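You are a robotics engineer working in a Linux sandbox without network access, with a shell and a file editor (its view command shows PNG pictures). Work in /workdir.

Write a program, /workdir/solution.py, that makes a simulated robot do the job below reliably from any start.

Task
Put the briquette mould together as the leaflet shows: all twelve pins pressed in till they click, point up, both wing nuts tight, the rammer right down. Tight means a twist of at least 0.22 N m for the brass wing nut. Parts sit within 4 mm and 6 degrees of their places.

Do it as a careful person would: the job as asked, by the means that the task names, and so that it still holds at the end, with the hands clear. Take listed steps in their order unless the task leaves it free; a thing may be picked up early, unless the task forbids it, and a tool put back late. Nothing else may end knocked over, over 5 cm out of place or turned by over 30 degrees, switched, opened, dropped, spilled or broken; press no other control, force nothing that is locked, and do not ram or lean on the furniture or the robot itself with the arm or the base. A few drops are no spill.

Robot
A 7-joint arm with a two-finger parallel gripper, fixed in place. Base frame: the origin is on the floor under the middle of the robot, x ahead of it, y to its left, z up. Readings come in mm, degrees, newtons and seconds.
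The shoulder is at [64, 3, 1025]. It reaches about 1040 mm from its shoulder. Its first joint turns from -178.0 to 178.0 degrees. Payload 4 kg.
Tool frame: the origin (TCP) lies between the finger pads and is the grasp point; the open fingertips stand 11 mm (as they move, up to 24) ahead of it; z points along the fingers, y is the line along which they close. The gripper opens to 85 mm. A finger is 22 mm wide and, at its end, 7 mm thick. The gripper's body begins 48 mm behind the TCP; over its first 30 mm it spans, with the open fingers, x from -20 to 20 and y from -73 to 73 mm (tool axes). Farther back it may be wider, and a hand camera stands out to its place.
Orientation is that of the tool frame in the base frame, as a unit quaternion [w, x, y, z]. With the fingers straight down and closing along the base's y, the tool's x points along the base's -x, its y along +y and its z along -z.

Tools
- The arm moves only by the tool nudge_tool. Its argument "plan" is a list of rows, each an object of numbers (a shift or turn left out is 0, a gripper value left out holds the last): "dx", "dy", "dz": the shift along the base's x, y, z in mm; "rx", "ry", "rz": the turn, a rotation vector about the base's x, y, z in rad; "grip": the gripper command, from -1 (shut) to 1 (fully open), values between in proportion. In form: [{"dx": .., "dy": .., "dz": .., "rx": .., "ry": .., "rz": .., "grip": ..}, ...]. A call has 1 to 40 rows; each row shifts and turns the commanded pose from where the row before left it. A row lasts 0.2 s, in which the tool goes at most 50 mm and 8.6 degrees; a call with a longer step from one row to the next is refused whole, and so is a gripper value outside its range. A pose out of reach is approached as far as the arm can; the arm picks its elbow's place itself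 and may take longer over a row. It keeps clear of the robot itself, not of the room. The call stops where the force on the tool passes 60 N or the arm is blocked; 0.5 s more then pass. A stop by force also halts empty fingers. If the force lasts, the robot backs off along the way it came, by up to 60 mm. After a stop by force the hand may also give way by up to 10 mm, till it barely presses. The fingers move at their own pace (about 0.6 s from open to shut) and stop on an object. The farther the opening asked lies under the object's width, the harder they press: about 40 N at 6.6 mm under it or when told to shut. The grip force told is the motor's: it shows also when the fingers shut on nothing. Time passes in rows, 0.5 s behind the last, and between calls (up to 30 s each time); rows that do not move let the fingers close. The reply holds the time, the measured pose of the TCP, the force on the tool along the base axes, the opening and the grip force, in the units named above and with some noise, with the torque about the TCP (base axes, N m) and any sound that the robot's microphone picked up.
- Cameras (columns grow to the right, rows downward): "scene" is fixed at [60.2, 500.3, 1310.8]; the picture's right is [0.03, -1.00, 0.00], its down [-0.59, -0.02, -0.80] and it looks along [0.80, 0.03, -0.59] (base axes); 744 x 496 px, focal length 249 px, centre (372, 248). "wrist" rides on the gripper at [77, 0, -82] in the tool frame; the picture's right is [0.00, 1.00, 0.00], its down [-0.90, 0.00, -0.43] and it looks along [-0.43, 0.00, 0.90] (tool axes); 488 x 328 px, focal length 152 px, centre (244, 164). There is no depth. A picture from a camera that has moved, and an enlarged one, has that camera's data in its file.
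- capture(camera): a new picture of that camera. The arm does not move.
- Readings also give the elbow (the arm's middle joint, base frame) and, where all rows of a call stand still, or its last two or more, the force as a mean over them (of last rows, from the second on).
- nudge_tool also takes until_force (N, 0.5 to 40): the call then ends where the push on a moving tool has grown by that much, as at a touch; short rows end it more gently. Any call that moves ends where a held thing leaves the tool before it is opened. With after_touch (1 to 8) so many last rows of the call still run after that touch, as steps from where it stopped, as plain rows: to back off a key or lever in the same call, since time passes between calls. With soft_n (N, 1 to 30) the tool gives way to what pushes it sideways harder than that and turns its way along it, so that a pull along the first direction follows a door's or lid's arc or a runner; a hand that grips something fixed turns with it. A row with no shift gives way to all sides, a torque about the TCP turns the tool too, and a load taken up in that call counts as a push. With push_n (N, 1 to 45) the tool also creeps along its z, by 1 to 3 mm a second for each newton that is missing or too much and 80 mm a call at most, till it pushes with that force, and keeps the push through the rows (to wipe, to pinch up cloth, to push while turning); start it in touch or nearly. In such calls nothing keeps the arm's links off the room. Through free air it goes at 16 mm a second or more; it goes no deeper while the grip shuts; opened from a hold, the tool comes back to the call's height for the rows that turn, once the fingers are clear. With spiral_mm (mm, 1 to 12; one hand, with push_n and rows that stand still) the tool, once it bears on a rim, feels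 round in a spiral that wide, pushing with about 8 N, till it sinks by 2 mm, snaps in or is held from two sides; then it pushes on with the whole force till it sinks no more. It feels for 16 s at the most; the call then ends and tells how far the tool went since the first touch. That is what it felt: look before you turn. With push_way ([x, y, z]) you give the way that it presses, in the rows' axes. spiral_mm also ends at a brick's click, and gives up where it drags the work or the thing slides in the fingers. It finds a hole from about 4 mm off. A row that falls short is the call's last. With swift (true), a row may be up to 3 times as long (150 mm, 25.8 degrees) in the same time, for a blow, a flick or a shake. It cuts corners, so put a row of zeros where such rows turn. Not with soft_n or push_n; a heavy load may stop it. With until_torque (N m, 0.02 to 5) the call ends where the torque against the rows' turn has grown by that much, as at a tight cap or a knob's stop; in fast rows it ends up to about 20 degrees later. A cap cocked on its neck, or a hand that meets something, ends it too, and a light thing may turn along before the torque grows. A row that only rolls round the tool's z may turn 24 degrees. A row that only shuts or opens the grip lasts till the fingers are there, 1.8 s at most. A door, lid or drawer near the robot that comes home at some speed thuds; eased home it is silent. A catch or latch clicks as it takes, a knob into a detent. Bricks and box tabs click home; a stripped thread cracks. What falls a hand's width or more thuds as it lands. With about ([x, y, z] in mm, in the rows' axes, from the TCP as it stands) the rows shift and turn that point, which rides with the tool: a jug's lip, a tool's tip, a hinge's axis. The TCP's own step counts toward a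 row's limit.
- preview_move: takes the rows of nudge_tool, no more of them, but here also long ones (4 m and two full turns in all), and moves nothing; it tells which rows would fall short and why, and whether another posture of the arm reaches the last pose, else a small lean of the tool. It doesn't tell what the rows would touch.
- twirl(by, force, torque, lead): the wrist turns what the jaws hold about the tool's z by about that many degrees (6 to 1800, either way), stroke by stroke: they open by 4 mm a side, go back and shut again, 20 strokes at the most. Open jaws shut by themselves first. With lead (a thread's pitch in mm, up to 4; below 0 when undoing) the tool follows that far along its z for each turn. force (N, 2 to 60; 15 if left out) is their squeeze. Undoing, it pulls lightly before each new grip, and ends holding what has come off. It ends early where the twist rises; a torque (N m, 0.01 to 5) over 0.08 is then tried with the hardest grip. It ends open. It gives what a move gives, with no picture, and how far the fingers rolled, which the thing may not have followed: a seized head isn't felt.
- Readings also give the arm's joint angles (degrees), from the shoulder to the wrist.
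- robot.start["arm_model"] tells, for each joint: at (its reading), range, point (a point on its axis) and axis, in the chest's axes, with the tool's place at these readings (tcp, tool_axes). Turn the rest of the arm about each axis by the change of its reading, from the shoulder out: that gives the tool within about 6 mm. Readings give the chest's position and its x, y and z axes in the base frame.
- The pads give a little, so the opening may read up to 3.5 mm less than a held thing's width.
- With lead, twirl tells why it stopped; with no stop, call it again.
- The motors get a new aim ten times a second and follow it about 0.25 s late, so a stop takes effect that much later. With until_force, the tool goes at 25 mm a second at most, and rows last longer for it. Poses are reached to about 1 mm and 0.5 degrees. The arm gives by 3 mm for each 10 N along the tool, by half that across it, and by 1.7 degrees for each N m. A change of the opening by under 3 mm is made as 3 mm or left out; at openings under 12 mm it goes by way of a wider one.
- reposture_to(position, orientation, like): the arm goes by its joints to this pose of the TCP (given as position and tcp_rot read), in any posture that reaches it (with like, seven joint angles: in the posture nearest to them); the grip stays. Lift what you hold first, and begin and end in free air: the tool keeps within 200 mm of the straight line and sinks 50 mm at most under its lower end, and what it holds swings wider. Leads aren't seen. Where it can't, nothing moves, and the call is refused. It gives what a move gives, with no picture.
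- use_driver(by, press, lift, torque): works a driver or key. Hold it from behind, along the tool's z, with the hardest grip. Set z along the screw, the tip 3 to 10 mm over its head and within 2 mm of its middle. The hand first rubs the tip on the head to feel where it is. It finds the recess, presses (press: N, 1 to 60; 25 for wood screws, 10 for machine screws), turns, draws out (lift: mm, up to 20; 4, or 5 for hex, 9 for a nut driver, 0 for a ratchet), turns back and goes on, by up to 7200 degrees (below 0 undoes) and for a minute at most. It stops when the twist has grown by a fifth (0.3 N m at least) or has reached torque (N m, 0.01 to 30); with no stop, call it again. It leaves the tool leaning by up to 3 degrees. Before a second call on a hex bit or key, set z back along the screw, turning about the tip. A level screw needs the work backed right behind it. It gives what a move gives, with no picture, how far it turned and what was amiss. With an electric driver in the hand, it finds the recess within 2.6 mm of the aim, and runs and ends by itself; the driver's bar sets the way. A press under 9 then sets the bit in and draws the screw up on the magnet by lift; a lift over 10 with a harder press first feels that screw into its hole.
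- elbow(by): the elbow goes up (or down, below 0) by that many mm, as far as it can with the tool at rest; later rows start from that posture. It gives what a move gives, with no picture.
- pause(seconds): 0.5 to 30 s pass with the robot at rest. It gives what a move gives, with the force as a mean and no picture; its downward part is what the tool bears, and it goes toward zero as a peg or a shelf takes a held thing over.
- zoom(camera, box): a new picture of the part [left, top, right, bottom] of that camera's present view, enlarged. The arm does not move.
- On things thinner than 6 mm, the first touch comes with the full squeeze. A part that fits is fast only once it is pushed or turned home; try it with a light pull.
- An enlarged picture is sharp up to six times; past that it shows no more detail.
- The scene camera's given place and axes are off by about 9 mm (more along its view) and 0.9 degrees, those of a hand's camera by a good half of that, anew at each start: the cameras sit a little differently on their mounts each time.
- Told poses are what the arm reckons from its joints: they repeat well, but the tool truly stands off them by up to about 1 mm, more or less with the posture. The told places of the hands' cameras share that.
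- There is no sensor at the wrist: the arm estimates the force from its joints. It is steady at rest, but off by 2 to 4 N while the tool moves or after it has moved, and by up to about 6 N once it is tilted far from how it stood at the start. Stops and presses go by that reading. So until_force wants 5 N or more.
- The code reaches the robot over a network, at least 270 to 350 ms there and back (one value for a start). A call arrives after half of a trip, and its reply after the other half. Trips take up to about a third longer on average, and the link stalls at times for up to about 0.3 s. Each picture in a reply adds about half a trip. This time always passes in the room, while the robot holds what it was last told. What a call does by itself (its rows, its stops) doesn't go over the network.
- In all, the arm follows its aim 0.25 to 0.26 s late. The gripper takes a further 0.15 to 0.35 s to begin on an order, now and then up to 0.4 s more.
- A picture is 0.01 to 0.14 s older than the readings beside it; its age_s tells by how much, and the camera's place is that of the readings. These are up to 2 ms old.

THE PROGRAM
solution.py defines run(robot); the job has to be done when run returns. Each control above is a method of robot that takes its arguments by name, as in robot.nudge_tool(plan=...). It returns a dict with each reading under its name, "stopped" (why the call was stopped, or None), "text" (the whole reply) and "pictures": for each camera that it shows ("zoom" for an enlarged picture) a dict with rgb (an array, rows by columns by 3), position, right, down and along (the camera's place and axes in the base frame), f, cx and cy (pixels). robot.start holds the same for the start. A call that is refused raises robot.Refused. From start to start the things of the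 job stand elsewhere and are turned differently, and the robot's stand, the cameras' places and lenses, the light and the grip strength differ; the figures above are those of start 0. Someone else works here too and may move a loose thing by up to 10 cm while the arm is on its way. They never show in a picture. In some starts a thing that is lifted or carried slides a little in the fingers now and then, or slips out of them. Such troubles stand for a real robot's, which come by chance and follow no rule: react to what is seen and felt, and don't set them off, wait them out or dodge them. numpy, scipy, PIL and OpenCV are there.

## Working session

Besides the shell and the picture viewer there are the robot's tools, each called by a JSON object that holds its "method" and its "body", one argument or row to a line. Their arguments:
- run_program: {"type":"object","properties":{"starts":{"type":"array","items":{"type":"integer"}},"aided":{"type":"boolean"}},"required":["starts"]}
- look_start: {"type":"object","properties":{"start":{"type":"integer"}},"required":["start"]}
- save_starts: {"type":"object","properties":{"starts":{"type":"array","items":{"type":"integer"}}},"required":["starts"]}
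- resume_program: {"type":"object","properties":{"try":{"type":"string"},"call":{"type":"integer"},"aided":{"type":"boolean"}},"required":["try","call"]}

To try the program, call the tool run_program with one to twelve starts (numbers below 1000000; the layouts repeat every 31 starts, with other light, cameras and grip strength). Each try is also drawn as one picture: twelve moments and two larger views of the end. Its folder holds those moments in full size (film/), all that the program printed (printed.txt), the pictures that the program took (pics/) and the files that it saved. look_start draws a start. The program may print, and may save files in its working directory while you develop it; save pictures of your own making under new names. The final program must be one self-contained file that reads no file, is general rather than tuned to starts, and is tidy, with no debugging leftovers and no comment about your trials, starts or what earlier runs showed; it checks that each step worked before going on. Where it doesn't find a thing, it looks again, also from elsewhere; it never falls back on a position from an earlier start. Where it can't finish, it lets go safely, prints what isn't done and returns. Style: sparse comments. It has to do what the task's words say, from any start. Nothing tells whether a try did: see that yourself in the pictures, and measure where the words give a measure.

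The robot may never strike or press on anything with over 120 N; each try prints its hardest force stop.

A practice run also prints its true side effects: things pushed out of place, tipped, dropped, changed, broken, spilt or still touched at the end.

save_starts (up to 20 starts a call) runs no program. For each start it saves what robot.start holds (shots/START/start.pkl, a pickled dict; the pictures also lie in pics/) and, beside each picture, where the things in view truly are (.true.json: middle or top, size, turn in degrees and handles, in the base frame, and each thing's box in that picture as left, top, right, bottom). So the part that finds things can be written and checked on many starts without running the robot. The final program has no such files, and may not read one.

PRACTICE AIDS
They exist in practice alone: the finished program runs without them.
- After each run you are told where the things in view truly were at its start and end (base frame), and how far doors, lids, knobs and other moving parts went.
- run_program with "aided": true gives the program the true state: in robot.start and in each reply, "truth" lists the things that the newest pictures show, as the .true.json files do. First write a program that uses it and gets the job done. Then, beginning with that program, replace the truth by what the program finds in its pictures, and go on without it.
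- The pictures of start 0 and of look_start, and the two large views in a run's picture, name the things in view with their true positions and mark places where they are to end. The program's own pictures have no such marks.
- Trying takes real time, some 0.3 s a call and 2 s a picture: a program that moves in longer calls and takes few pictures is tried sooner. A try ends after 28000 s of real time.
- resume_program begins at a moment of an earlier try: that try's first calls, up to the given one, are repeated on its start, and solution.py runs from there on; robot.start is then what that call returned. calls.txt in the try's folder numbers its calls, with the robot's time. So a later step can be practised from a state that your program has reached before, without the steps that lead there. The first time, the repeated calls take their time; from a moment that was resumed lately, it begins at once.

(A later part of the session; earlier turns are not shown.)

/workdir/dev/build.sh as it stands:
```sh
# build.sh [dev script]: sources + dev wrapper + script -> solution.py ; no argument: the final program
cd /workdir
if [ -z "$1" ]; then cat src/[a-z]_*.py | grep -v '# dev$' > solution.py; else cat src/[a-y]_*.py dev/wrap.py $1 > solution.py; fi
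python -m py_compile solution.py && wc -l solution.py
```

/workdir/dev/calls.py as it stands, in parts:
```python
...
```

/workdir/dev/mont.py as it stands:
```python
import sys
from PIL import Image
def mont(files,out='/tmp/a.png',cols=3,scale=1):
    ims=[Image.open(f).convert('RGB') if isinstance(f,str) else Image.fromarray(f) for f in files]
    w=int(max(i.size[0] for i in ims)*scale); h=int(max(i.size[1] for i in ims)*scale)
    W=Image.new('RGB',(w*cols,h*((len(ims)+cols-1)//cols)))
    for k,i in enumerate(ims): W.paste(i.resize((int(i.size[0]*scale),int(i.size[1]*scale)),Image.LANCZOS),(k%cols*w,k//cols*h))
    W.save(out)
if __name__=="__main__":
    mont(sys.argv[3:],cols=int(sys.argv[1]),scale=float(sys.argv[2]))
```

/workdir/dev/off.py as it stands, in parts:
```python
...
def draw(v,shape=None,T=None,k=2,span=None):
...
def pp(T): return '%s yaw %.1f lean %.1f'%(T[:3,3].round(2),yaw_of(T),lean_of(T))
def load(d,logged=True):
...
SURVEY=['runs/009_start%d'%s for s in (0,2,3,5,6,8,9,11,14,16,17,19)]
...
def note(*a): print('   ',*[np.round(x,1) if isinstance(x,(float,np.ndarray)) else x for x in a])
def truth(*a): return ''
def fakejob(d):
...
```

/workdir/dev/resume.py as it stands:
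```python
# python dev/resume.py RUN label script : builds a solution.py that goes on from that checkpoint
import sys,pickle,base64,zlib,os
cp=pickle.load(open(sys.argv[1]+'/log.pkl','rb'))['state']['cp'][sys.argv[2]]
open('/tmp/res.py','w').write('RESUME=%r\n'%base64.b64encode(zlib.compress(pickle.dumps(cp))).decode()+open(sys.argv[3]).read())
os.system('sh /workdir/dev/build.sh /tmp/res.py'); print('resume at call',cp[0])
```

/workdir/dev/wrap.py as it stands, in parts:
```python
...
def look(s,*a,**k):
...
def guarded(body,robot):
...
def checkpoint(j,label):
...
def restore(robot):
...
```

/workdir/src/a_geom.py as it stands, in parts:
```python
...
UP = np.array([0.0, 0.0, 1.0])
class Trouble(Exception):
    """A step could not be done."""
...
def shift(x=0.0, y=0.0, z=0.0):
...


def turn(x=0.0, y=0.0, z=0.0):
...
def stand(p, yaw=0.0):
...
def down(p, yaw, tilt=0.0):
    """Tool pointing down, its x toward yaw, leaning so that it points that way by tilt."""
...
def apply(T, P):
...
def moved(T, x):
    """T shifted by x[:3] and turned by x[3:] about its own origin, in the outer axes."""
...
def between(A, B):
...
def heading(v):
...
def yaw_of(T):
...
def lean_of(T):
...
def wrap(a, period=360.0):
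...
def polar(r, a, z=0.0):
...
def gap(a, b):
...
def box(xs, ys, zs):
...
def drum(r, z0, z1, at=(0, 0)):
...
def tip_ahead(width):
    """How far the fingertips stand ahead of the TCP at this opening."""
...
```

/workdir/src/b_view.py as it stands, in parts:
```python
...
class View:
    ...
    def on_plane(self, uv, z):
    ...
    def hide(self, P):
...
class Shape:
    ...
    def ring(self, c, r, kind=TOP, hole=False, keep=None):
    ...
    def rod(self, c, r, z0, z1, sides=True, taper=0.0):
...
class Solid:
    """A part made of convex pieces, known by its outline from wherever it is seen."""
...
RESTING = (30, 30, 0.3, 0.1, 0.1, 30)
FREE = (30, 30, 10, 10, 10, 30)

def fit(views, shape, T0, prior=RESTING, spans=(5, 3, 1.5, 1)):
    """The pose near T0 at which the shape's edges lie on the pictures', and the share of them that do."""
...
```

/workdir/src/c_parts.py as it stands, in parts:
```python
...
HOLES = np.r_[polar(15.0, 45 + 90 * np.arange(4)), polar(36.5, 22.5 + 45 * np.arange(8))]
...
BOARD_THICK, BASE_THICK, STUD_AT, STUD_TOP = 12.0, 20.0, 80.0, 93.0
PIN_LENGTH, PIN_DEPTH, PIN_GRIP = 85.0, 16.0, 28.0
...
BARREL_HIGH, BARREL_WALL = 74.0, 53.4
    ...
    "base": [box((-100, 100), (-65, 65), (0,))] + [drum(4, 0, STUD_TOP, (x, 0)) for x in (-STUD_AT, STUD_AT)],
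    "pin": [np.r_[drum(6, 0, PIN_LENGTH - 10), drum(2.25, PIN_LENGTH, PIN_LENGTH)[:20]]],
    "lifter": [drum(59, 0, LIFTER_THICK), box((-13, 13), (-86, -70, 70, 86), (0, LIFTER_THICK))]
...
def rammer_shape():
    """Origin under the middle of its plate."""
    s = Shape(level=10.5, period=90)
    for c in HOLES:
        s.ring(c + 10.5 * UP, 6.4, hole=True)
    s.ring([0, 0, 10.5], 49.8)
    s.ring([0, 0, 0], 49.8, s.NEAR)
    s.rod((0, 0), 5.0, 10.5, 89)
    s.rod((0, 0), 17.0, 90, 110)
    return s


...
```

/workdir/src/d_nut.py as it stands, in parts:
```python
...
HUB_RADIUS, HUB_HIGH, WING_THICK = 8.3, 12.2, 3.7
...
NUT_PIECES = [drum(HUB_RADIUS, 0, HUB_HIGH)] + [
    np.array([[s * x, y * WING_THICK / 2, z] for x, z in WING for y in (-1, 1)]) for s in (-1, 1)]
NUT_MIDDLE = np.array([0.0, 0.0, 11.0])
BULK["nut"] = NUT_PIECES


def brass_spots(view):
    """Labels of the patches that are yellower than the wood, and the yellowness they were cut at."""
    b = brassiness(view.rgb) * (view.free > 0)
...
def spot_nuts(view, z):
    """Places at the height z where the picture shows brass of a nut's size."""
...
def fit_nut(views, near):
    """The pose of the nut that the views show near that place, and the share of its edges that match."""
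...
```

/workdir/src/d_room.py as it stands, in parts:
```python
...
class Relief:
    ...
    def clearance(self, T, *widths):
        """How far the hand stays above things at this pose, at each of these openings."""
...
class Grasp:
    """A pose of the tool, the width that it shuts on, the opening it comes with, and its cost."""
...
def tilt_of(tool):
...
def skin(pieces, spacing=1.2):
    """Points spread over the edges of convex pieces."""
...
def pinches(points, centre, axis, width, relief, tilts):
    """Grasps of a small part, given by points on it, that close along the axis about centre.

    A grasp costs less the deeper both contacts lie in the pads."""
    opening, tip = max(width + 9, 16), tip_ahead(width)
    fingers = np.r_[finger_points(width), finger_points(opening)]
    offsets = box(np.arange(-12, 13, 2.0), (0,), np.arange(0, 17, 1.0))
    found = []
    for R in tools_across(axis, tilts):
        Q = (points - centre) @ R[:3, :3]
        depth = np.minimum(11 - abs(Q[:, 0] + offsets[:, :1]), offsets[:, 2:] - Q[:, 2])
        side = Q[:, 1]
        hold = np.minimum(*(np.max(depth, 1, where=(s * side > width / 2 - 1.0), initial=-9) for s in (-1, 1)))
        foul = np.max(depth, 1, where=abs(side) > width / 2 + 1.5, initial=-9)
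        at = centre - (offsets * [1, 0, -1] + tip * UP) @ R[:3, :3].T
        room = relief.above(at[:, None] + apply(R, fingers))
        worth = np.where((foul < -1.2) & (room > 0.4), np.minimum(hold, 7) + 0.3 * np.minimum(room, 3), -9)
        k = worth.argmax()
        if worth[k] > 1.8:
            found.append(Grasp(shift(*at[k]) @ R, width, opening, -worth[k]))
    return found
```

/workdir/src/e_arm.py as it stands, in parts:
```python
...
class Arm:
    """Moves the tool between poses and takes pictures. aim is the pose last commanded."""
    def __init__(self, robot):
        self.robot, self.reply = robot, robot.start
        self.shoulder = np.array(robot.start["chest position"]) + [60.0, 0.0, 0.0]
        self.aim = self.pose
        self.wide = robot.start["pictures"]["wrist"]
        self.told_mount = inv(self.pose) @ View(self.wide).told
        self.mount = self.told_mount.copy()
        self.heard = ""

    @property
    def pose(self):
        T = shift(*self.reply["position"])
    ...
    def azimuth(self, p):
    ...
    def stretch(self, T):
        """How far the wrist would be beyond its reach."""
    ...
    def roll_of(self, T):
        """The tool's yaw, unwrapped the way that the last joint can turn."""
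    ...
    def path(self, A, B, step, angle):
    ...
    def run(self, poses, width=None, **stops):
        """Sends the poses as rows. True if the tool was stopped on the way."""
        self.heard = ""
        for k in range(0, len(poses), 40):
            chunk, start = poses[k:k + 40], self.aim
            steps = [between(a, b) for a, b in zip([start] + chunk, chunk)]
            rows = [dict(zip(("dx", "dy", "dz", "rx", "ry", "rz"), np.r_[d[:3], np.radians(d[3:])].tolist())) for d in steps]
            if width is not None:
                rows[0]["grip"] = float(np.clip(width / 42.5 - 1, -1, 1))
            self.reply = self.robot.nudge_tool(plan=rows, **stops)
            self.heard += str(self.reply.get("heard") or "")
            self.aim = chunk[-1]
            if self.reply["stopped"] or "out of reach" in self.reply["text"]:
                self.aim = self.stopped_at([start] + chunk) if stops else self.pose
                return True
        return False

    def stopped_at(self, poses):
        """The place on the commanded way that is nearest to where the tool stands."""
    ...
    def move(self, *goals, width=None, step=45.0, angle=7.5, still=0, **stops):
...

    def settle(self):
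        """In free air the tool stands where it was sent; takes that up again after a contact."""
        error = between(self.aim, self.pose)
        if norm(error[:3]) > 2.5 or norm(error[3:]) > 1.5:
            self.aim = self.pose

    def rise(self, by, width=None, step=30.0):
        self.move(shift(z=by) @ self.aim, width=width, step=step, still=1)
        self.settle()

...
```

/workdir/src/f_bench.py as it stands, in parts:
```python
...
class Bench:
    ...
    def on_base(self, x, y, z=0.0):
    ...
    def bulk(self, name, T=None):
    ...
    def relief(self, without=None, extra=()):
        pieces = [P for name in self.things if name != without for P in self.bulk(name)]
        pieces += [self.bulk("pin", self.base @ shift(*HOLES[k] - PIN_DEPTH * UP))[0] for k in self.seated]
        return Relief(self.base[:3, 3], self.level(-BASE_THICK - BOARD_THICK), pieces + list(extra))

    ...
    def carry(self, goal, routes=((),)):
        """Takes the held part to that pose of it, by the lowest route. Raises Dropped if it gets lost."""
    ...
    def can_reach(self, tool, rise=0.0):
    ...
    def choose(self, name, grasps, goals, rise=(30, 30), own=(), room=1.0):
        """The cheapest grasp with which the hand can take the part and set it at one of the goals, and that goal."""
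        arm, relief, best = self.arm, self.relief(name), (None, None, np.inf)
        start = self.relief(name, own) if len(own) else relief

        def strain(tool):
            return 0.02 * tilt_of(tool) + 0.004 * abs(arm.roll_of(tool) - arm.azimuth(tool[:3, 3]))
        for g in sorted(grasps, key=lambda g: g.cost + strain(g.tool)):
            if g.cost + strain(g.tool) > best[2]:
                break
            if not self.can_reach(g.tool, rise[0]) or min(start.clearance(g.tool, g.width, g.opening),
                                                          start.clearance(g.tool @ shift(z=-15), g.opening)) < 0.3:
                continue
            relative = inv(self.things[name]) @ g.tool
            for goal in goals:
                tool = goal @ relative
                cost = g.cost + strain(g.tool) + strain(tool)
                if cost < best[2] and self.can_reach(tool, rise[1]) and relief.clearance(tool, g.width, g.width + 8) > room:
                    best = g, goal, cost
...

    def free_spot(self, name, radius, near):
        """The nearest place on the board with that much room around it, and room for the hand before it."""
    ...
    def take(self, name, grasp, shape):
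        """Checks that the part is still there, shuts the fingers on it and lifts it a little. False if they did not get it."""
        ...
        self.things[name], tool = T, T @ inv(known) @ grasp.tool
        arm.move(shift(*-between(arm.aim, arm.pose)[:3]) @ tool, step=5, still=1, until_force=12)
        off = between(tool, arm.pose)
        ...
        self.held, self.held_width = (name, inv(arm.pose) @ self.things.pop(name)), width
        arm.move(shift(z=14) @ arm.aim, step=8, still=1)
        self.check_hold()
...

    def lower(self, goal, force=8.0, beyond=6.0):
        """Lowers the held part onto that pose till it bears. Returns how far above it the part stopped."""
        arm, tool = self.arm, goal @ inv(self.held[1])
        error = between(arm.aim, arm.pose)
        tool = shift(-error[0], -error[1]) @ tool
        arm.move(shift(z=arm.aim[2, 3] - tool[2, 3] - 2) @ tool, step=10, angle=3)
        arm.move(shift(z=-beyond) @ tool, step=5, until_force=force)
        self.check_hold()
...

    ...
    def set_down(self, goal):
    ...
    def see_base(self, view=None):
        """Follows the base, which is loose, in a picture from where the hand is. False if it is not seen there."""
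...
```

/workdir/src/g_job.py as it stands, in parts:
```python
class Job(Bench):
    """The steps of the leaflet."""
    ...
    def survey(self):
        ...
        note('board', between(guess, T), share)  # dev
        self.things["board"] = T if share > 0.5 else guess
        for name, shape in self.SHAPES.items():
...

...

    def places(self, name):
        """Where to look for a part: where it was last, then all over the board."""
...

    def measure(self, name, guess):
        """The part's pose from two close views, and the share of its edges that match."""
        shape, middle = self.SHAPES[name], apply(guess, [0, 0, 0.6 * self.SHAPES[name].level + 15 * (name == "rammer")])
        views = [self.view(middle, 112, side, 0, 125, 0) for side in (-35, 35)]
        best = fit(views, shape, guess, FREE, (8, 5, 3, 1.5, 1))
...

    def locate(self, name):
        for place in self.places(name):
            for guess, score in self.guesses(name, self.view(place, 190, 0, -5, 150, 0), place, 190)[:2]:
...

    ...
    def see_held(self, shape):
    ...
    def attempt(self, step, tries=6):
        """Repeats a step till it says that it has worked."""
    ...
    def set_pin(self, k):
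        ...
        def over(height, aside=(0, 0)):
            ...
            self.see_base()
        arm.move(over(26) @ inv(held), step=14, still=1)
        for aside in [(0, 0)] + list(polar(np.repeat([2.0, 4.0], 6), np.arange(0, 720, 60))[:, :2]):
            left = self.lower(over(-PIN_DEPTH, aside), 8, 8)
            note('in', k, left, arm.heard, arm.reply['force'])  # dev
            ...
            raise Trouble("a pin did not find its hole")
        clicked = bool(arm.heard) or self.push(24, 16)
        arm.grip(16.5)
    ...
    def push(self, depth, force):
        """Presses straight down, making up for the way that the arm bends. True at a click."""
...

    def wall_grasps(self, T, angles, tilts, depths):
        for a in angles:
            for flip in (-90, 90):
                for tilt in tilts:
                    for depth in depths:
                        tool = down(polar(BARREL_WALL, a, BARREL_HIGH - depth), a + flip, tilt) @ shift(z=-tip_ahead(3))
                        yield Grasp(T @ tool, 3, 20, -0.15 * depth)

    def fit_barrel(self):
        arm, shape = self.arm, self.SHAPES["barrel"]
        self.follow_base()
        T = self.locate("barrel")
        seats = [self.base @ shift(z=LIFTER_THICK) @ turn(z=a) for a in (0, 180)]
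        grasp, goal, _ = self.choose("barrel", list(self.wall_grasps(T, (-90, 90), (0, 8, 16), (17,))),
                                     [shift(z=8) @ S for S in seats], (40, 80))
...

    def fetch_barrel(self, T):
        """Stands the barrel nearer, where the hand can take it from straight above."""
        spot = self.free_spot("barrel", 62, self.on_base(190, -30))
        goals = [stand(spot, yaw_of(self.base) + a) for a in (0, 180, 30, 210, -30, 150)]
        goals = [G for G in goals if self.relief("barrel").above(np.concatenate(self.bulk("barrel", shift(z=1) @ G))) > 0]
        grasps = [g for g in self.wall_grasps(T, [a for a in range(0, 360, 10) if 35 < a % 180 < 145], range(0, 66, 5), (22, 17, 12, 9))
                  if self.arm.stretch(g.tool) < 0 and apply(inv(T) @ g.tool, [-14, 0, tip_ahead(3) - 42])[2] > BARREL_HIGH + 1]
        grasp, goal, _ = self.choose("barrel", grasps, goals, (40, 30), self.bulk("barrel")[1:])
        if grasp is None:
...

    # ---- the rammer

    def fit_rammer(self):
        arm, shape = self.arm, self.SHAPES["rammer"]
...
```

```bash
cd /workdir && cat > dev/ed.py <<'E'
def sub(f,a,b):
    f='/workdir/src/'+[x for x in __import__('os').listdir('/workdir/src') if x.startswith(f)][0]
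    s=open(f).read(); assert s.count(a)==1,(f,s.count(a),a); open(f,'w').write(s.replace(a,b))
def cut(f,a,z,b):
    """replaces from a up to (not including) z"""
    f='/workdir/src/'+[x for x in __import__('os').listdir('/workdir/src') if x.startswith(f)][0]
    s=open(f).read(); assert s.count(a)==1,(f,s.count(a),a); i=s.index(a); k=s.index(z,i+1) if z else len(s); open(f,'w').write(s[:i]+b+s[k:])
E
python - <<'E'
exec(open('/workdir/dev/ed.py').read())
sub('e_','''        self.heard = ""

    @property
    def pose''','''        self.heard, self.readings = "", 0

    @property
    def pose''')
sub('e_','''                self.aim = self.stopped_at([start] + chunk) if stops else self.pose
''','''                self.aim, self.readings = self.stopped_at([start] + chunk) if stops else self.pose, 0
''')
cut('e_','    def settle(self):','    def rise(','''    def settle(self):
        """In free air the tool stands where it was sent; the readings since the last contact refine that place."""
        error = between(self.aim, self.pose)
        self.readings = 1 if norm(error) > 2.5 else self.readings + 1
        self.aim = moved(self.aim, error / min(self.readings, 4))

''')
sub('f_','''        error = between(arm.aim, arm.pose)
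        tool = shift(-error[0], -error[1]) @ tool
        arm.move(shift(z=arm.aim[2, 3] - tool[2, 3] - 2) @ tool, step=10, angle=3)
''','''        arm.move(shift(z=arm.aim[2, 3] - tool[2, 3]) @ tool, step=14, angle=3, still=1)
''')
sub('f_','arm.move(shift(*-between(arm.aim, arm.pose)[:3]) @ tool, step=5','arm.move(tool, step=5')
sub('f_','''        pieces += [self.bulk("pin", self.base @ shift(*HOLES[k] - PIN_DEPTH * UP))[0] for k in self.seated]''','''        pieces += [P for k in self.seated for P in self.bulk("pin", self.base @ shift(*HOLES[k] - PIN_DEPTH * UP))]''')
sub('c_','''    "pin": [np.r_[drum(6, 0, PIN_LENGTH - 10), drum(2.25, PIN_LENGTH, PIN_LENGTH)[:20]]],''','''    "pin": [drum(6, 0, PIN_LENGTH - 9), drum(2.25, PIN_LENGTH - 9, PIN_LENGTH)],''')
sub('g_','''        self.things["board"] = T if share > 0.5 else guess''','''        self.things["board"] = stand(T[:3, 3], yaw_of(T)) if share > 0.5 else guess''')
sub('g_','''        arm.move(over(26) @ inv(held), step=14, still=1)
''','')
sub('g_','aside), 8, 8)','aside), 12, 10)')
sub('g_','self.push(24, 16)','self.push(22, 13)')
sub('g_','(0, 8, 16), (17,))','(0, 8, 16), (17, 14))')
sub('g_','self.on_base(190, -30)','self.on_base(200, -40)')
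E
cat > dev/r1.py <<'E'
def body(robot):
    j=restore(robot); j.arm.readings=0; B=j.things['board']; j.things['board']=stand(B[:3,3],yaw_of(B))
    j.attempt(j.fit_barrel,3); checkpoint(j,'barrel')
    j.attempt(j.fit_rammer,2); checkpoint(j,'rammer')
def run(robot): guarded(body,robot)
E
python dev/resume.py runs/012_start7 lifter dev/r1.py; sed -n '216,220p' runs/012_start7/calls.txt | cut -c1-150
```

```text
1422 solution.py
resume at call 218
216 418.2 s zoom
217 421.6 s nudge_tool
218 421.9 s zoom
219 424.4 s nudge_tool
220 424.7 s zoom
```

{"method": "resume_program", "body": {
  "try": "012_start7",
  "call": 218,
  "aided": true
}}

```text
start 7: the program ran to its end; ended at 545 s after 68 calls; force stops 0; side effects: none; picture: runs/013_start7/film.png
truly, at the start (base frame, mm): briquette lifter middle [689.0, 202.0, 767.0], turned -45.0 degrees; mould barrel middle [946.0, 167.0, 784.0], turned 155.0 degrees; coal rammer middle [507.0, 651.0, 805.0], turned 73.0 degrees; core pin middle [286.0, 527.0, 789.0], turned -45.0 degrees; core pin middle [317.0, 496.0, 789.0], turned -45.0 degrees; core pin middle [348.0, 465.0, 789.0], turned -45.0 degrees; core pin middle [380.0, 434.0, 789.0], turned -45.0 degrees; core pin middle [322.0, 562.0, 789.0], turned -45.0 degrees; core pin middle [353.0, 531.0, 789.0], turned -45.0 degrees; core pin middle [384.0, 500.0, 789.0], turned -45.0 degrees; core pin middle [415.0, 469.0, 789.0], turned -45.0 degrees; core pin middle [357.0, 598.0, 789.0], turned -45.0 degrees; core pin middle [388.0, 567.0, 789.0], turned -45.0 degrees; core pin middle [419.0, 535.0, 789.0], turned -45.0 degrees; core pin middle [450.0, 504.0, 789.0], turned -45.0 degrees; brass wing nut middle [787.0, 53.0, 755.0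], turned 131.0 degrees
truly, at the end (base frame, mm): briquette lifter middle [537.0, 354.0, 787.0], turned -45.0 degrees; mould barrel middle [539.0, 354.0, 809.0], turned 135.0 degrees; coal rammer middle [538.0, 354.0, 830.0], turned 45.0 degrees; core pin middle [551.0, 320.0, 793.0], turned -46.0 degrees; core pin middle [551.0, 387.0, 793.0], turned -42.0 degrees; core pin middle [522.0, 354.0, 793.0], turned -45.0 degrees; core pin middle [552.0, 354.0, 794.0], turned -44.0 degrees; core pin middle [524.0, 320.0, 794.0], turned -43.0 degrees; core pin middle [523.0, 387.0, 793.0], turned -46.0 degrees; core pin middle [537.0, 339.0, 794.0], turned -45.0 degrees; core pin middle [537.0, 369.0, 793.0], turned -45.0 degrees; core pin middle [504.0, 340.0, 794.0], turned -48.0 degrees; core pin middle [504.0, 368.0, 794.0], turned -41.0 degrees; core pin middle [571.0, 340.0, 793.0], turned -43.0 degrees; core pin middle [571.0, 368.0, 794.0], turned -46.0 degrees; brass wing nut middle [789.0, 51.0, 755.0], turned 130.0 degrees
```

```bash
cd /workdir && cut -c1-180 runs/013_start7/notes.txt
```

```text
[220 424] base [ 0.4  0.4 -0.2] 0.91
[226 435] locate barrel 0.75 [946.8 167.  746.7] y154.8 l0.6 0.85 [([946.0, 167.0, 784.0], 155.0, 0)]
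[226 435] grasp [ 45.1 -31.9  72.1] -140.0 34.99 to [200.  -39.9 -20.7] y-150.0 l0.0
[228 439] check barrel [-0.1 -0.2 -0.   0.   0.   0.2] 0.78
[230 443] take barrel [-0.4 -0.   0.3 -0.1  0.2 -0.1] tilt 34.99 width 3 5.5 [1.5, -0.7, 3.4] [([938.0, 165.0, 786.0], 146.0, 1)]
[232 445] held barrel [-7.5 -3.1  0.7 -0.4 -0.4  4.3] 0.5 [936.5 164.6 750.2] y159.4 l0.9 [([936.0, 165.0, 788.0], 146.0, 1)]
[235 454] set barrel 0.57 5.5 [([644.0, 181.0, 785.0], 156.0, 0)]
[239 460] base [ 0.1 -0.  -0. ] 0.91
[245 469] locate barrel 0.91 [643.5 181.1 746. ] y155.8 l0.1 0.91 [([644.0, 181.0, 784.0], 156.0, 0)]
[245 469] grasp [ 0.  53.4 81.5] 180.0 0.15
[247 474] check barrel [-0.2  0.3  0.  -0.  -0.  -0. ] 0.56
[249 479] take barrel [-0.2 -0.1 -0.1 -0.   0.1  0.2] tilt 0.15 width 3 4.0 [-0.1, 0.2, 1.9] [([643.0, 181.0, 784.0], 156.0, 0)]
[251 481] held barrel [-0.4 -0.5  0.1  0.1  0.1  0.3] 0.79 [643.2 181.1 759.7] y156.1 l0.2 [([644.0, 181.0, 798.0], 156.0, 1)]
[253 486] held barrel [ 0.2 -1.1 -0.  -0.5 -0.4 -0. ] 0.61 [537.  353.5 855.6] y135.2 l0.3 [([537.0, 354.0, 893.0], 135.0, 1)]
[254 486] base [-0.2 -0.7  0. ] 0.8
[257 491] held barrel [ 0.1  0.6 -0.6  0.1  0.2 -0. ] 0.63 [537.8 353.9 800.5] y135.1 l0.1 [([538.0, 354.0, 838.0], 135.0, 1)]
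[259 496] barrel -0.28 [-0.8, -1.4, -1.8] [([538.0, 354.0, 810.0], 135.0, 0)]
[265 506] seat [ 0.3  0.4  1.4 -0.1  0.9 -0.2] 0.72 [([539.0, 354.0, 809.0], 135.0, 0)]
[265 506] == checkpoint barrel
[267 508] base [-0.   0.9  0. ] 0.85
[273 518] locate rammer 0.59 [507.2 652.  746.8] y72.5 l2.4 0.85 [([507.0, 651.0, 805.0], 73.0, 0)]
[273 518] grasp [ -3.4   0.6 114.9] -10.0 17.4
[275 522] check rammer [-0.   0.2  0.  -0.  -0.   0. ] 0.82
[277 526] take rammer [ 0.4  0.3 -0.4 -0.2 -0.1 -0.1] tilt 17.4 width 34 33.5 [-1.1, 1.5, 1.5] [([507.0, 651.0, 805.0], 73.0, 0)]
[279 528] held rammer [ 0.1 -0.1  0.1 -0.1 -0.3  0.2] 0.69 [506.9 651.8 761. ] y72.7 l2.5 [([506.0, 651.0, 819.0], 73.0, 0)]
[281 533] held rammer [ 0.3  0.1  1.1 -0.6  0.3 -0.2] 0.91 [537.1 353.6 886.8] y44.8 l0.7 [([539.0, 354.0, 944.0], 45.0, 3)]
[282 533] base [ 0.4  0.1 -0. ] 0.83
[284 542] rammer 3.14 [-1.2, 1.2, 0.0] [([539.0, 354.0, 831.0], 45.0, 1)]
[286 545] == checkpoint rammer
```

```bash
cd /workdir && cat > /tmp/t1.py <<'E'
exec(open('/workdir/dev/off.py').read())
V,_,D=load('runs/013_start7'); S=Job.SHAPES['rammer']
T=stand([507,651.3,747],72.7)
vs=[v for v in V if v.n in (271,273,275,279)]
ims=[draw(v,S,T if v.n<279 else shift(z=14)@T,k=1.5) for v in vs]
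mont(ims,cols=2)
print(fit(vs[:2],S,T,RESTING)[1], pp(fit(vs[:2],S,T,FREE)[0]), pp(fit(vs[:2],S,T,(30,30,10,.05,.05,30))[0]))
E
python /tmp/t1.py
```

```text
0.8260869383811951 [507.2  652.   746.76] yaw 72.5 lean 2.4 [507.03 651.75 746.85] yaw 72.5 lean 0.0
```

View /tmp/a.png

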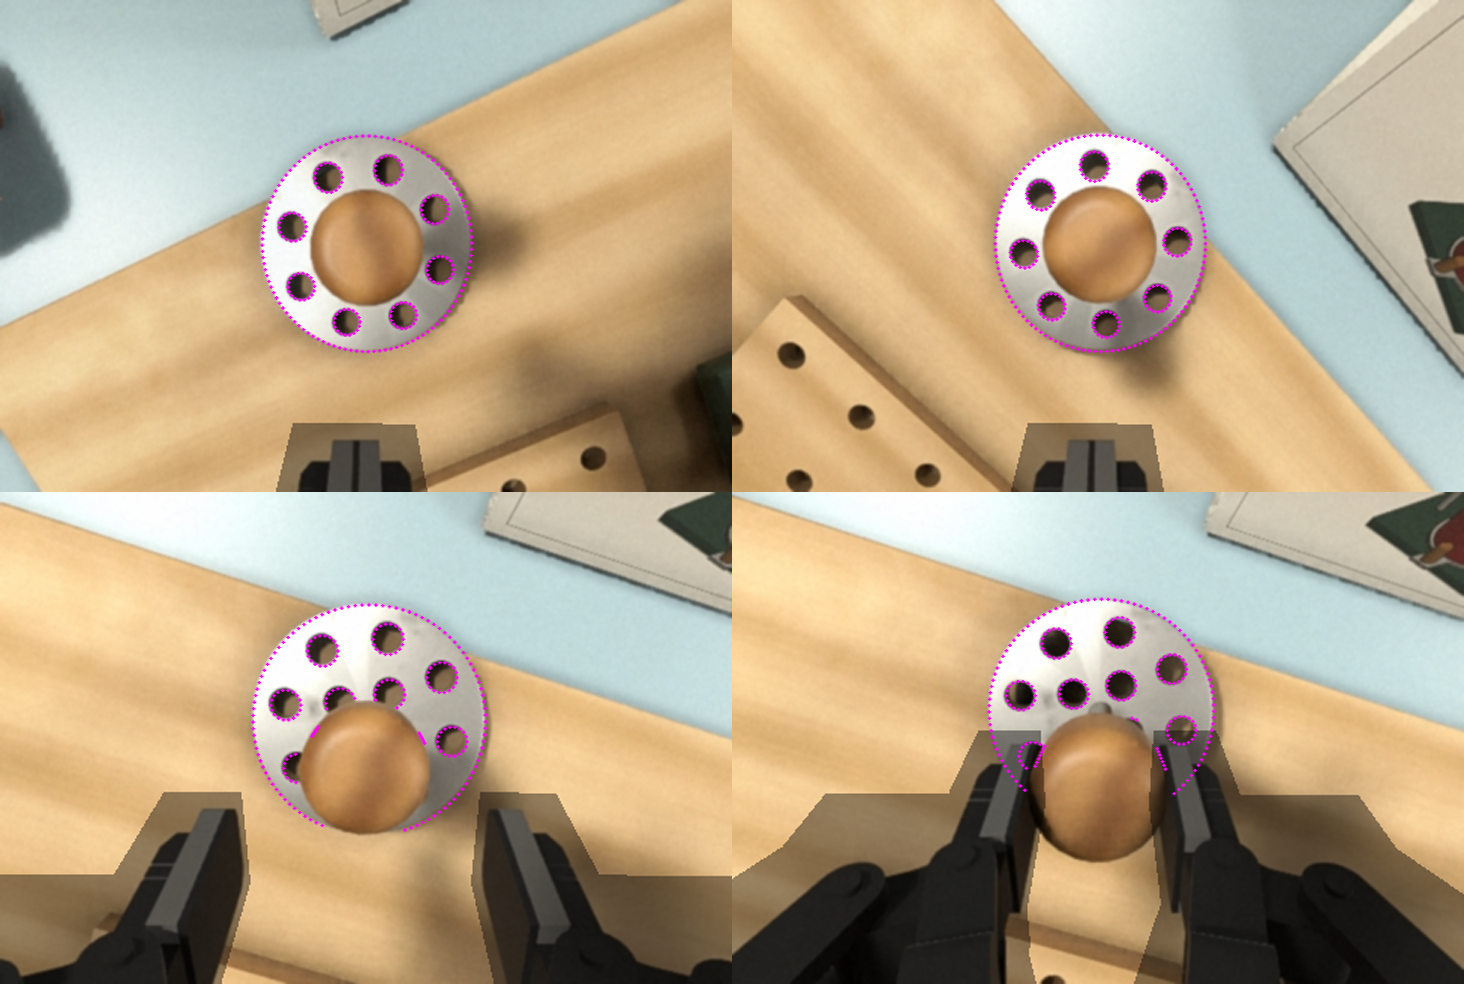

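```bash
cd /workdir && python dev/calls.py runs/013_start7 227 235 barrel | cut -c1-220; python - <<'E'
import pickle
D=pickle.load(open('/workdir/runs/013_start7/log.pkl','rb'))
for n,nm,kw,r in D['calls']:
    if n in (229,231): print(r['text'])
E
```

```text
227 nudge 10 [ -2.  85. -69.]  438.7 [899.6, 211.2, 847.4] [0.4, 1.9, 2.8] 20.0 0.1   
228 zoom 0          
229 nudge 8 [ 19.   4. -29.] {'until_force': 12} 441.7 [918.8, 215.3, 818.5] [-0.1, 0.7, 1.8] 20.0 0.1   
230 nudge 2 [0. 0. 0.]  443.3 [919.6, 214.2, 819.6] [1.5, -0.7, 3.4] 5.5 38.2   [((938, 165, 786), 146, 1)]
231 nudge 3 [ 0.  0. 14.]  444.7 [917.7, 215.0, 823.0] [-1.0, 0.6, -3.0] 5.5 38.3   [((936, 165, 788), 146, 1)]
232 zoom 0          
233 nudge 19 [-302.   11.   18.]  449.9 [617.3, 225.7, 850.2] [-2.3, 1.7, -2.5] 5.5 38.4   [((644, 180, 816), 156, 1)]
234 nudge 2 [-1.  0.  0.]  451.1 [616.5, 226.0, 850.5] [-1.2, 0.4, -3.4] 5.5 38.0   [((643, 181, 816), 156, 1)]
235 nudge 7 [  0.   0. -34.] {'until_force': 6.0} 453.6 [617.0, 226.1, 819.7] [-0.6, 2.0, -0.4] 5.5 38.4  in row 7: the force on the tool changed by as m [((644, 181, 785), 156, 0)]
time_s: 441.7
position: [918.8, 215.3, 818.5]
tcp_rot: [-0.034, 0.946, 0.126, 0.297]
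force: [-0.1, 0.7, 1.8]
moment: [0.15, 0.01, 0.15]
gripper_width: 20.0
finger_force: 0.1
joint angles: [12.3, 73.7, -7.8, 29.9, 9.6, 41.9, -2.1]
elbow: [455.0, 79.9, 1144.1]
joints allow a turn about the tool's z of: [190.0, -190.0]
chest position: [0.2, 0.1, 1024.9]
chest axes: [[1.0, 0.0, 0.0], [0.0, 1.0, 0.0], [0.0, 0.0, 1.0]]
time_s: 444.7
position: [917.7, 215.0, 823.0]
tcp_rot: [-0.037, 0.948, 0.125, 0.292]
force: [-1.0, 0.6, -3.0]
moment: [0.17, -0.18, 0.06]
gripper_width: 5.5
finger_force: 38.3
joint angles: [12.1, 73.7, -8.2, 28.7, 9.2, 43.7, -1.7]
elbow: [456.2, 79.0, 1144.1]
joints allow a turn about the tool's z of: [190.0, -190.0]
chest position: [0.3, 0.1, 1024.9]
chest axes: [[1.0, 0.0, -0.0001], [0.0, 1.0, 0.0], [0.0001, 0.0, 1.0]]
```

```bash
cd /workdir && python - <<'E'
exec(open('/workdir/dev/ed.py').read())
sub('c_','''    s.rod((0, 0), 17.0, 90, 110)
''','''    s.rod((0, 0), 17.0, 90, 110)
    s.ring([0, 0, 111], 17.0, s.FAR)
''')
sub('f_','arm.move(shift(z=14) @ arm.aim, step=8, still=1)','arm.move(shift(z=22) @ arm.aim, step=10, still=1)')
sub('f_','''            if not self.can_reach(g.tool, rise[0]) or min(start.clearance(g.tool, g.width, g.opening),
                                                          start.clearance(g.tool @ shift(z=-15), g.opening)) < 0.3:''','''            if not self.can_reach(g.tool, rise[0]) or any(start.clearance(g.tool @ shift(z=-back), *widths) < 0.3 for back, widths in (
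                    (0, (g.width, g.opening)), (15, (g.opening,)), (35, (g.opening,)))):''')
sub('d_r','np.minimum(hold, 7) + 0.3 * np.minimum(room, 3), -9)','np.minimum(hold, 6) + 0.3 * np.minimum(room, 3) + 0.4 * np.minimum(-foul, 3), -9)')
sub('d_r','worth[k] > 1.8','worth[k] > 0 and hold[k] > 1.5')
sub('d_n','BULK["nut"] = NUT_PIECES\n','''BULK["nut"] = NUT_PIECES
# Where fingers can shut on it: middle, direction and width of the hub, the two tips, and each wing.
NUT_HOLDS = [([0, 0, 7], [0, 1, 0], 2 * HUB_RADIUS), ([0, 0, 16.2], [1, 0, 0], 41.2)] + [
    ([14.6 * s, 0, 15.4], [0.856 * s, 0, -0.517], 9.2) for s in (-1, 1)]
''')
cut('g_','        views = [self.view(middle, 112, side, 0, 125, 0)','    def locate(self, name)','''        views = [self.view(middle, 108, side, 16, 125, 0) for side in (-50, 50)]
        level = fit(views, shape, stand(guess[:3, 3], yaw_of(guess)), LEVEL, (8, 5, 3, 1.5, 1))
        best = fit(views, shape, guess, FREE, (8, 5, 3, 1.5, 1))
        for lean in polar(9.0, np.arange(0, 360, 60)) if max(best[1], level[1]) < 0.65 else ():
            best = max(best, fit(views, shape, moved(guess, np.r_[0, 0, 0, lean]), FREE, (10, 6, 4, 3, 1.5, 1)), key=lambda f: f[1])
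        return level if level[1] > best[1] - 0.06 else best

''')
sub('b_','FREE = (30','LEVEL = (30, 30, 10, 0.02, 0.02, 30)\nFREE = (30')
cut('g_','    def wall_grasps(','    def fit_barrel','''    def wall_grasps(self, T, angles, tilts, depths):
        """Grasps of the wall, with the part of the pads that is below the rim centred on it."""
        pad = box(np.linspace(-11, 11, 12), (0,), -np.arange(37.0))
        for tilt in tilts:
            for depth in depths:
                tip = down([0, 0, -depth], 0, tilt)
                below = apply(tip, pad)[apply(tip, pad)[:, 2] < 0, 0]
                if apply(tip, [-14, 0, -42])[2] > 3:
                    tool = shift(-(below.min() + below.max()) / 2) @ tip @ shift(z=-tip_ahead(3))
                    for a, flip in [(a, flip) for a in angles for flip in (-90, 90)]:
                        yield Grasp(T @ stand(polar(BARREL_WALL - 0.4, a, BARREL_HIGH), a + flip) @ tool, 3.5, 20, -0.15 * depth)

''')
cut('g_','        grasps = [g for g in self.wall_grasps(T, [a','        grasp, goal, _ = self.choose("barrel", grasps, goals','''        grasps = list(self.wall_grasps(T, [a for a in range(0, 360, 10) if 25 < a % 180 < 155], range(0, 66, 5), (20, 16, 12, 9, 6)))
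''')
cut('g_','    # ---- the rammer','    def fit_rammer','''    # ---- the wing nuts

    def measure_nut(self, near):
        views = [self.view(near, 36, side, lean, 105, 0) for side, lean in ((-60, 25), (0, -8), (60, 25))]
        return fit_nut(views, near)

    def locate_nuts(self):
        """Measures the loose nuts in the first place that shows any. Returns their names."""
        known = [self.things.pop(name)[:3, 3] for name in list(self.things) if name.startswith("nut")]
        fixed = [self.on_base(x, 0) for x in (-STUD_AT, STUD_AT) if f"nut {x}" in self.fitted]
        for place in known + self.places("nut", self.on_base(370, -50)):
            view, names = self.view(np.r_[place[:2], self.level(-BASE_THICK)], 150, 0, -5, 150, 0), []
            for stud in fixed:
                view.hide(drum(26, self.level(BARREL_HIGH), self.level(STUD_TOP + 24), stud))
            for p in sorted(spot_nuts(view, self.level(-BASE_THICK + 6)), key=lambda p: gap(p, place))[:4]:
                seen = [apply(self.things[name], NUT_MIDDLE) for name in names]
                if not seen or 25 < gap(p, seen[0]) < 130 and len(seen) < 2:
                    T, share = self.measure_nut(p)
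                    note('nut', p, share, T is not None and (pp(inv(self.base) @ T), T[2, :3].round(2)), truth('nut', p))  # dev
                    if share > 0.6 and all(gap(apply(T, NUT_MIDDLE), q) > 10 for q in seen):
                        names.append(f"nut {len(names)}")
                        self.things[names[-1]] = T
            if names:
                return names
        raise Trouble("a wing nut was not found")

    def nut_grasps(self, name):
        T, relief = self.things[name], self.relief(name)
        points, grasps = apply(T, skin(NUT_PIECES)), []
        for middle, axis, width in NUT_HOLDS:
            axis = T[:3, :3] @ axis
            if abs(axis[2]) < 0.75:
                grasps += pinches(points, apply(T, middle), axis, width, relief, range(-66, 67, 6))
        return grasps

    def right_nut(self, name):
        """Stands the nut on its hub near the robot, or else lays it there so that this can be done next."""
        T, grasps = self.things[name], self.nut_grasps(name)
        spot = self.free_spot(name, 45, self.on_base(190, -30))
        grasp, goal, cost = self.choose(name, grasps, [stand(spot, a) for a in range(0, 360, 15)])
        note('upright', len(grasps), grasp and (grasp.width, round(grasp.cost, 1), round(tilt_of(grasp.tool)), round(tilt_of(goal @ inv(T) @ grasp.tool))), cost)  # dev
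        if grasp is None:
            raised = np.sign(T[2, 0]) or 1
            flat = stand(spot + HUB_RADIUS * UP) @ turn(y=90) @ turn(z=90 + 17 * raised * np.sign(T[2, 1])) @ shift(z=-8)
            flat = flat if flat[2, 1] * T[2, 1] > 0 else flat @ turn(z=180)
            goals = [moved(flat, np.r_[0, 0, 0, 0, 0, self.arm.azimuth(spot) + 180 + a]) for a in (-90, -70, 70, 90)]
            grasp, goal, cost = self.choose(name, grasps, goals)
            note('flat', grasp and (grasp.width, round(grasp.cost, 1), round(tilt_of(grasp.tool)), round(tilt_of(goal @ inv(T) @ grasp.tool))), cost)  # dev
        if grasp is None:
            raise Trouble("a wing nut cannot be reached")
        if self.take(name, grasp, Solid(NUT_PIECES)):
            self.see_held(Solid(NUT_PIECES))
            self.set_down(goal)

    # ---- the rammer

''')
cut('g_','    def places(self, name):','    def measure(self','''    def places(self, name, likely):
        """Where to look for a part: where it was lost or is likely to be, then all over the board."""
        first = ([self.lost_at.pop(name)] if name in self.lost_at else []) + [likely]
        spots = [self.on_base(x, y) for y in (40, 190, -80) for x in (-380, -190, 0, 190, 380)]
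        return [np.r_[p[:2], self.level(-BASE_THICK)] for p in first + sorted(spots, key=lambda p: gap(p, first[0]))]

''')
sub('g_','for place in self.places(name):','for place in self.places(name, self.things.get(name, self.base)[:3, 3]):')
E
cat > /tmp/t1.py <<'E'
exec(open('/workdir/dev/off.py').read())
import time,os
if not os.path.exists('/tmp/nuts.pkl'):
    out=[]
    for d in SURVEY:
        j,G=fakejob(d); N=[]
        for k in range(0,len(G['nut']),3):
            vs=G['nut'][k:k+3]; near=vs[0].on_plane(np.array([244.,164]),752); T,s=fit_nut(vs,near)
            if s>0.6: N.append(T)
        out.append((d,j.things,N))
    pickle.dump(out,open('/tmp/nuts.pkl','wb'))
for d,things,N in pickle.load(open('/tmp/nuts.pkl','rb')):
    j=Job.__new__(Job); a=j.arm=Arm.__new__(Arm); a.shoulder=np.array([60,0,1025.]); j.things=dict(things); j.seated=list(range(12)); j.fitted=set(); B=j.base
    j.things['board']=B@shift(0,60,-20); j.things['lifter']=B; j.things['barrel']=B@shift(z=4.5)
    for k,T in enumerate(N): j.things[f'nut {k}']=T
    for k,T in enumerate(N):
        name=f'nut {k}'; print(d[8:],pp(inv(B)@T),T[2,:3],'dist %.0f'%gap(T[:3,3],a.shoulder),'axis %.0f'%wrap(heading(T[:,2])-a.azimuth(T[:3,3])))
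        j.take=lambda *a:True; j.see_held=lambda s:0; j.set_down=lambda g:j.things.__setitem__(name,g)
        for _ in range(3):
            try: j.right_nut(name)
            except Trouble as e: print('   ',e); break
            if lean_of(j.things[name])<5: break
        del j.things[name]
E
time python /tmp/t1.py
```

```text
_start0 [ 376.18 -124.82  -32.96] yaw 165.0 lean 0.4 [-0.    0.01  1.  ] dist 692 axis 66
    upright 124 (41.2, np.float64(-8.1), 0, 0) -8.0
_start2 [372.66 -59.65 -11.98] yaw 151.4 lean 89.7 [0.31 0.95 0.  ] dist 669 axis 9
    upright 42 None inf
    flat (9.2, np.float64(-8.1), 19, 18) -7.0
    upright 42 (9.2, np.float64(-7.3), 23, 67) -5.1
_start3 [448.08 -49.64 -11.9 ] yaw -88.2 lean 91.9 [-0.28  0.96 -0.03] dist 724 axis 139
    upright 40 (9.2, np.float64(-7.5), 67, 35) -5.1
_start5 [368.05 -45.9  -11.83] yaw 57.6 lean 91.1 [ 0.29  0.96 -0.02] dist 717 axis -88
    upright 42 None inf
    flat (9.2, np.float64(-8.1), 15, 15) -7.1
    upright 42 (9.2, np.float64(-7.3), 23, 67) -5.1
_start6 [363.44 -85.47 -12.61] yaw -112.5 lean 88.8 [-0.28  0.96  0.02] dist 572 axis 106
    upright 42 (9.2, np.float64(-7.5), 61, 37) -5.0
_start8 [ 396.5  -124.56  -24.09] yaw 157.5 lean 79.7 [0.44 0.88 0.18] dist 741 axis 19
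    upright 12 None inf
    flat (9.2, np.float64(-3.0), 44, 31) -1.0
    upright 42 (9.2, np.float64(-7.3), 23, 67) -5.1
_start9 [ 361.74 -146.52  -23.98] yaw 142.9 lean 89.9 [0.01 1.   0.  ] dist 594 axis 5
    upright 94 None inf
    flat (9.2, np.float64(-5.2), 36, 47) -3.1
    upright 42 (9.2, np.float64(-7.3), 23, 67) -5.1
_start11 [ 370.5  -102.    -11.52] yaw -163.6 lean 92.1 [-0.3   0.95 -0.04] dist 597 axis 59
    upright 42 (9.2, np.float64(-5.9), 29, 63) -3.9
_start14 [455.74 -19.87 -12.45] yaw -74.6 lean 89.7 [-0.31  0.95  0.01] dist 681 axis 146
    upright 40 (9.2, np.float64(-7.7), 67, 34) -5.4
_start16 [ 325.43 -137.25  -23.73] yaw 141.2 lean 89.1 [0.32 0.95 0.02] dist 520 axis -9
    upright 20 None inf
    flat (9.2, np.float64(-4.2), 39, 37) -2.4
    upright 42 (9.2, np.float64(-7.3), 23, 67) -5.1
_start17 [ 306.05 -118.4   -23.34] yaw 50.0 lean 90.3 [ 0.    1.   -0.01] dist 542 axis -91
    upright 36 (9.2, np.float64(-4.9), 30, 65) -2.6
_start19 [ 355.32 -122.04  -24.1 ] yaw -64.0 lean 89.6 [-0.28  0.96  0.01] dist 713 axis 160
    upright 20 (9.2, np.float64(-3.9), 67, 34) -1.2
real	0m24.673s
user	0m24.766s
sys	0m0.091s
```

```bash
cd /workdir && cat > dev/r2.py <<'E'
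def body(robot):
    j=restore(robot); arm=j.arm
    for _ in range(4):
        name=j.locate_nuts()[0]; T=j.things[name]
        if lean_of(T)<10 and arm.stretch(down(T[:3,3]+40*UP,0))<0: break
        j.right_nut(name)
    checkpoint(j,'upright')
    note(robot.preview_move(plan=[dict(dx=100),dict(dx=400,dz=-50),dict(rz=3.)]))
    T=j.things[name]=stand(T[:3,3],yaw_of(T))
    grasps=[Grasp(T@down([0,0,3],a)@shift(z=-tip_ahead(16.6)),16.6,30) for a in (0,180)]
    g=min(grasps,key=lambda g:abs(arm.roll_of(g.tool)-arm.azimuth(T[:3,3])))
    assert j.take(name,g,Solid(NUT_PIECES))
    j.see_held(Solid(NUT_PIECES))
    stud=j.on_base(STUD_AT,0,STUD_TOP); rel=yaw_of(arm.pose@j.held[1])-arm.roll_of(arm.pose)
    goal=stand(stud,arm.azimuth(stud)+90+rel)
    j.carry(shift(z=12)@goal); j.see_base(); j.see_held(Solid(NUT_PIECES)); goal[:3,3]=j.on_base(STUD_AT,0,STUD_TOP)
    checkpoint(j,'stud')
    note('left',j.lower(goal,6,14),arm.reply['force'],arm.reply['moment'],truth('nut'))
    for k in range(8):
        arm.move(turn(z=0)@moved(arm.aim,np.r_[0,0,-0.3,0,0,-30]),angle=15,still=1)
        note(k,arm.pose[2,3],arm.aim[2,3],arm.roll_of(arm.pose),arm.reply['force'],arm.reply['moment'],arm.width,arm.heard,truth('nut'))
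    arm.look(stud,30)
def run(robot): guarded(body,robot)
E
python dev/resume.py runs/013_start7 barrel dev/r2.py
```

```text
1501 solution.py
resume at call 265
```

{"method": "resume_program", "body": {
  "try": "013_start7",
  "call": 265,
  "aided": true
}}

```text
start 7: the program ran to its end; ended at 539 s after 14 calls; force stops 0; side effects: none; picture: runs/014_start7/film.png
truly, at the start (base frame, mm): briquette lifter middle [689.0, 202.0, 767.0], turned -45.0 degrees; mould barrel middle [946.0, 167.0, 784.0], turned 155.0 degrees; coal rammer middle [507.0, 651.0, 805.0], turned 73.0 degrees; core pin middle [286.0, 527.0, 789.0], turned -45.0 degrees; core pin middle [317.0, 496.0, 789.0], turned -45.0 degrees; core pin middle [348.0, 465.0, 789.0], turned -45.0 degrees; core pin middle [380.0, 434.0, 789.0], turned -45.0 degrees; core pin middle [322.0, 562.0, 789.0], turned -45.0 degrees; core pin middle [353.0, 531.0, 789.0], turned -45.0 degrees; core pin middle [384.0, 500.0, 789.0], turned -45.0 degrees; core pin middle [415.0, 469.0, 789.0], turned -45.0 degrees; core pin middle [357.0, 598.0, 789.0], turned -45.0 degrees; core pin middle [388.0, 567.0, 789.0], turned -45.0 degrees; core pin middle [419.0, 535.0, 789.0], turned -45.0 degrees; core pin middle [450.0, 504.0, 789.0], turned -45.0 degrees; brass wing nut middle [787.0, 53.0, 755.0], turned 131.0 degrees
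truly, at the end (base frame, mm): briquette lifter middle [537.0, 353.0, 787.0], turned -45.0 degrees; mould barrel middle [539.0, 354.0, 809.0], turned 135.0 degrees; coal rammer middle [507.0, 651.0, 805.0], turned 73.0 degrees; core pin middle [551.0, 320.0, 793.0], turned -46.0 degrees; core pin middle [551.0, 387.0, 793.0], turned -42.0 degrees; core pin middle [522.0, 354.0, 793.0], turned -45.0 degrees; core pin middle [552.0, 354.0, 794.0], turned -44.0 degrees; core pin middle [524.0, 320.0, 794.0], turned -43.0 degrees; core pin middle [537.0, 339.0, 794.0], turned -45.0 degrees; core pin middle [537.0, 369.0, 794.0], turned -45.0 degrees; core pin middle [571.0, 340.0, 793.0], turned -43.0 degrees; core pin middle [571.0, 368.0, 794.0], turned -46.0 degrees; brass wing nut middle [789.0, 51.0, 755.0], turned 130.0 degrees; brass wing nut middle [768.0, 122.0, 755.0], turned 126.0 degrees
Traceback (most recent call last):
  File "solution.py", line 1465, in guarded
    try: body(Spy(robot))
         ~~~~^^^^^^^^^^^^
  File "solution.py", line 1484, in body
    j.right_nut(name)
    ~~~~~~~~~~~^^^^^^
  File "solution.py", line 1411, in right_nut
    raise Trouble("a wing nut cannot be reached")
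<run_path>.Trouble: a wing nut cannot be reached
```

```bash
cd /workdir && cut -c1-700 runs/014_start7/notes.txt
```

```text
[273 523] nut [789.5  50.3 752.4] 0.89 ('[390.7 -46.8 -11.5] y175.5 l90.8', array([ 0.3,  1. , -0. ])) [([789.0, 51.0, 755.0], 130.0, 90)]
[279 538] nut [772.5 114.4 752.4] 0.95 ('[324.3 -11.7 -11. ] y170.7 l90.9', array([ 0.3,  0.9, -0. ])) []
[279 538] upright 64 None inf
[279 538] flat None inf
[279 538] Traceback (most recent call last):
  File "solution.py", line 1465, in guarded
    try: body(Spy(robot))
         ~~~~^^^^^^^^^^^^
  File "solution.py", line 1484, in body
    j.right_nut(name)
    ~~~~~~~~~~~^^^^^^
  File "solution.py", line 1411, in right_nut
    raise Trouble("a wing nut cannot be reached")
<run_path>.Trouble: a wing nut cannot be reached
```

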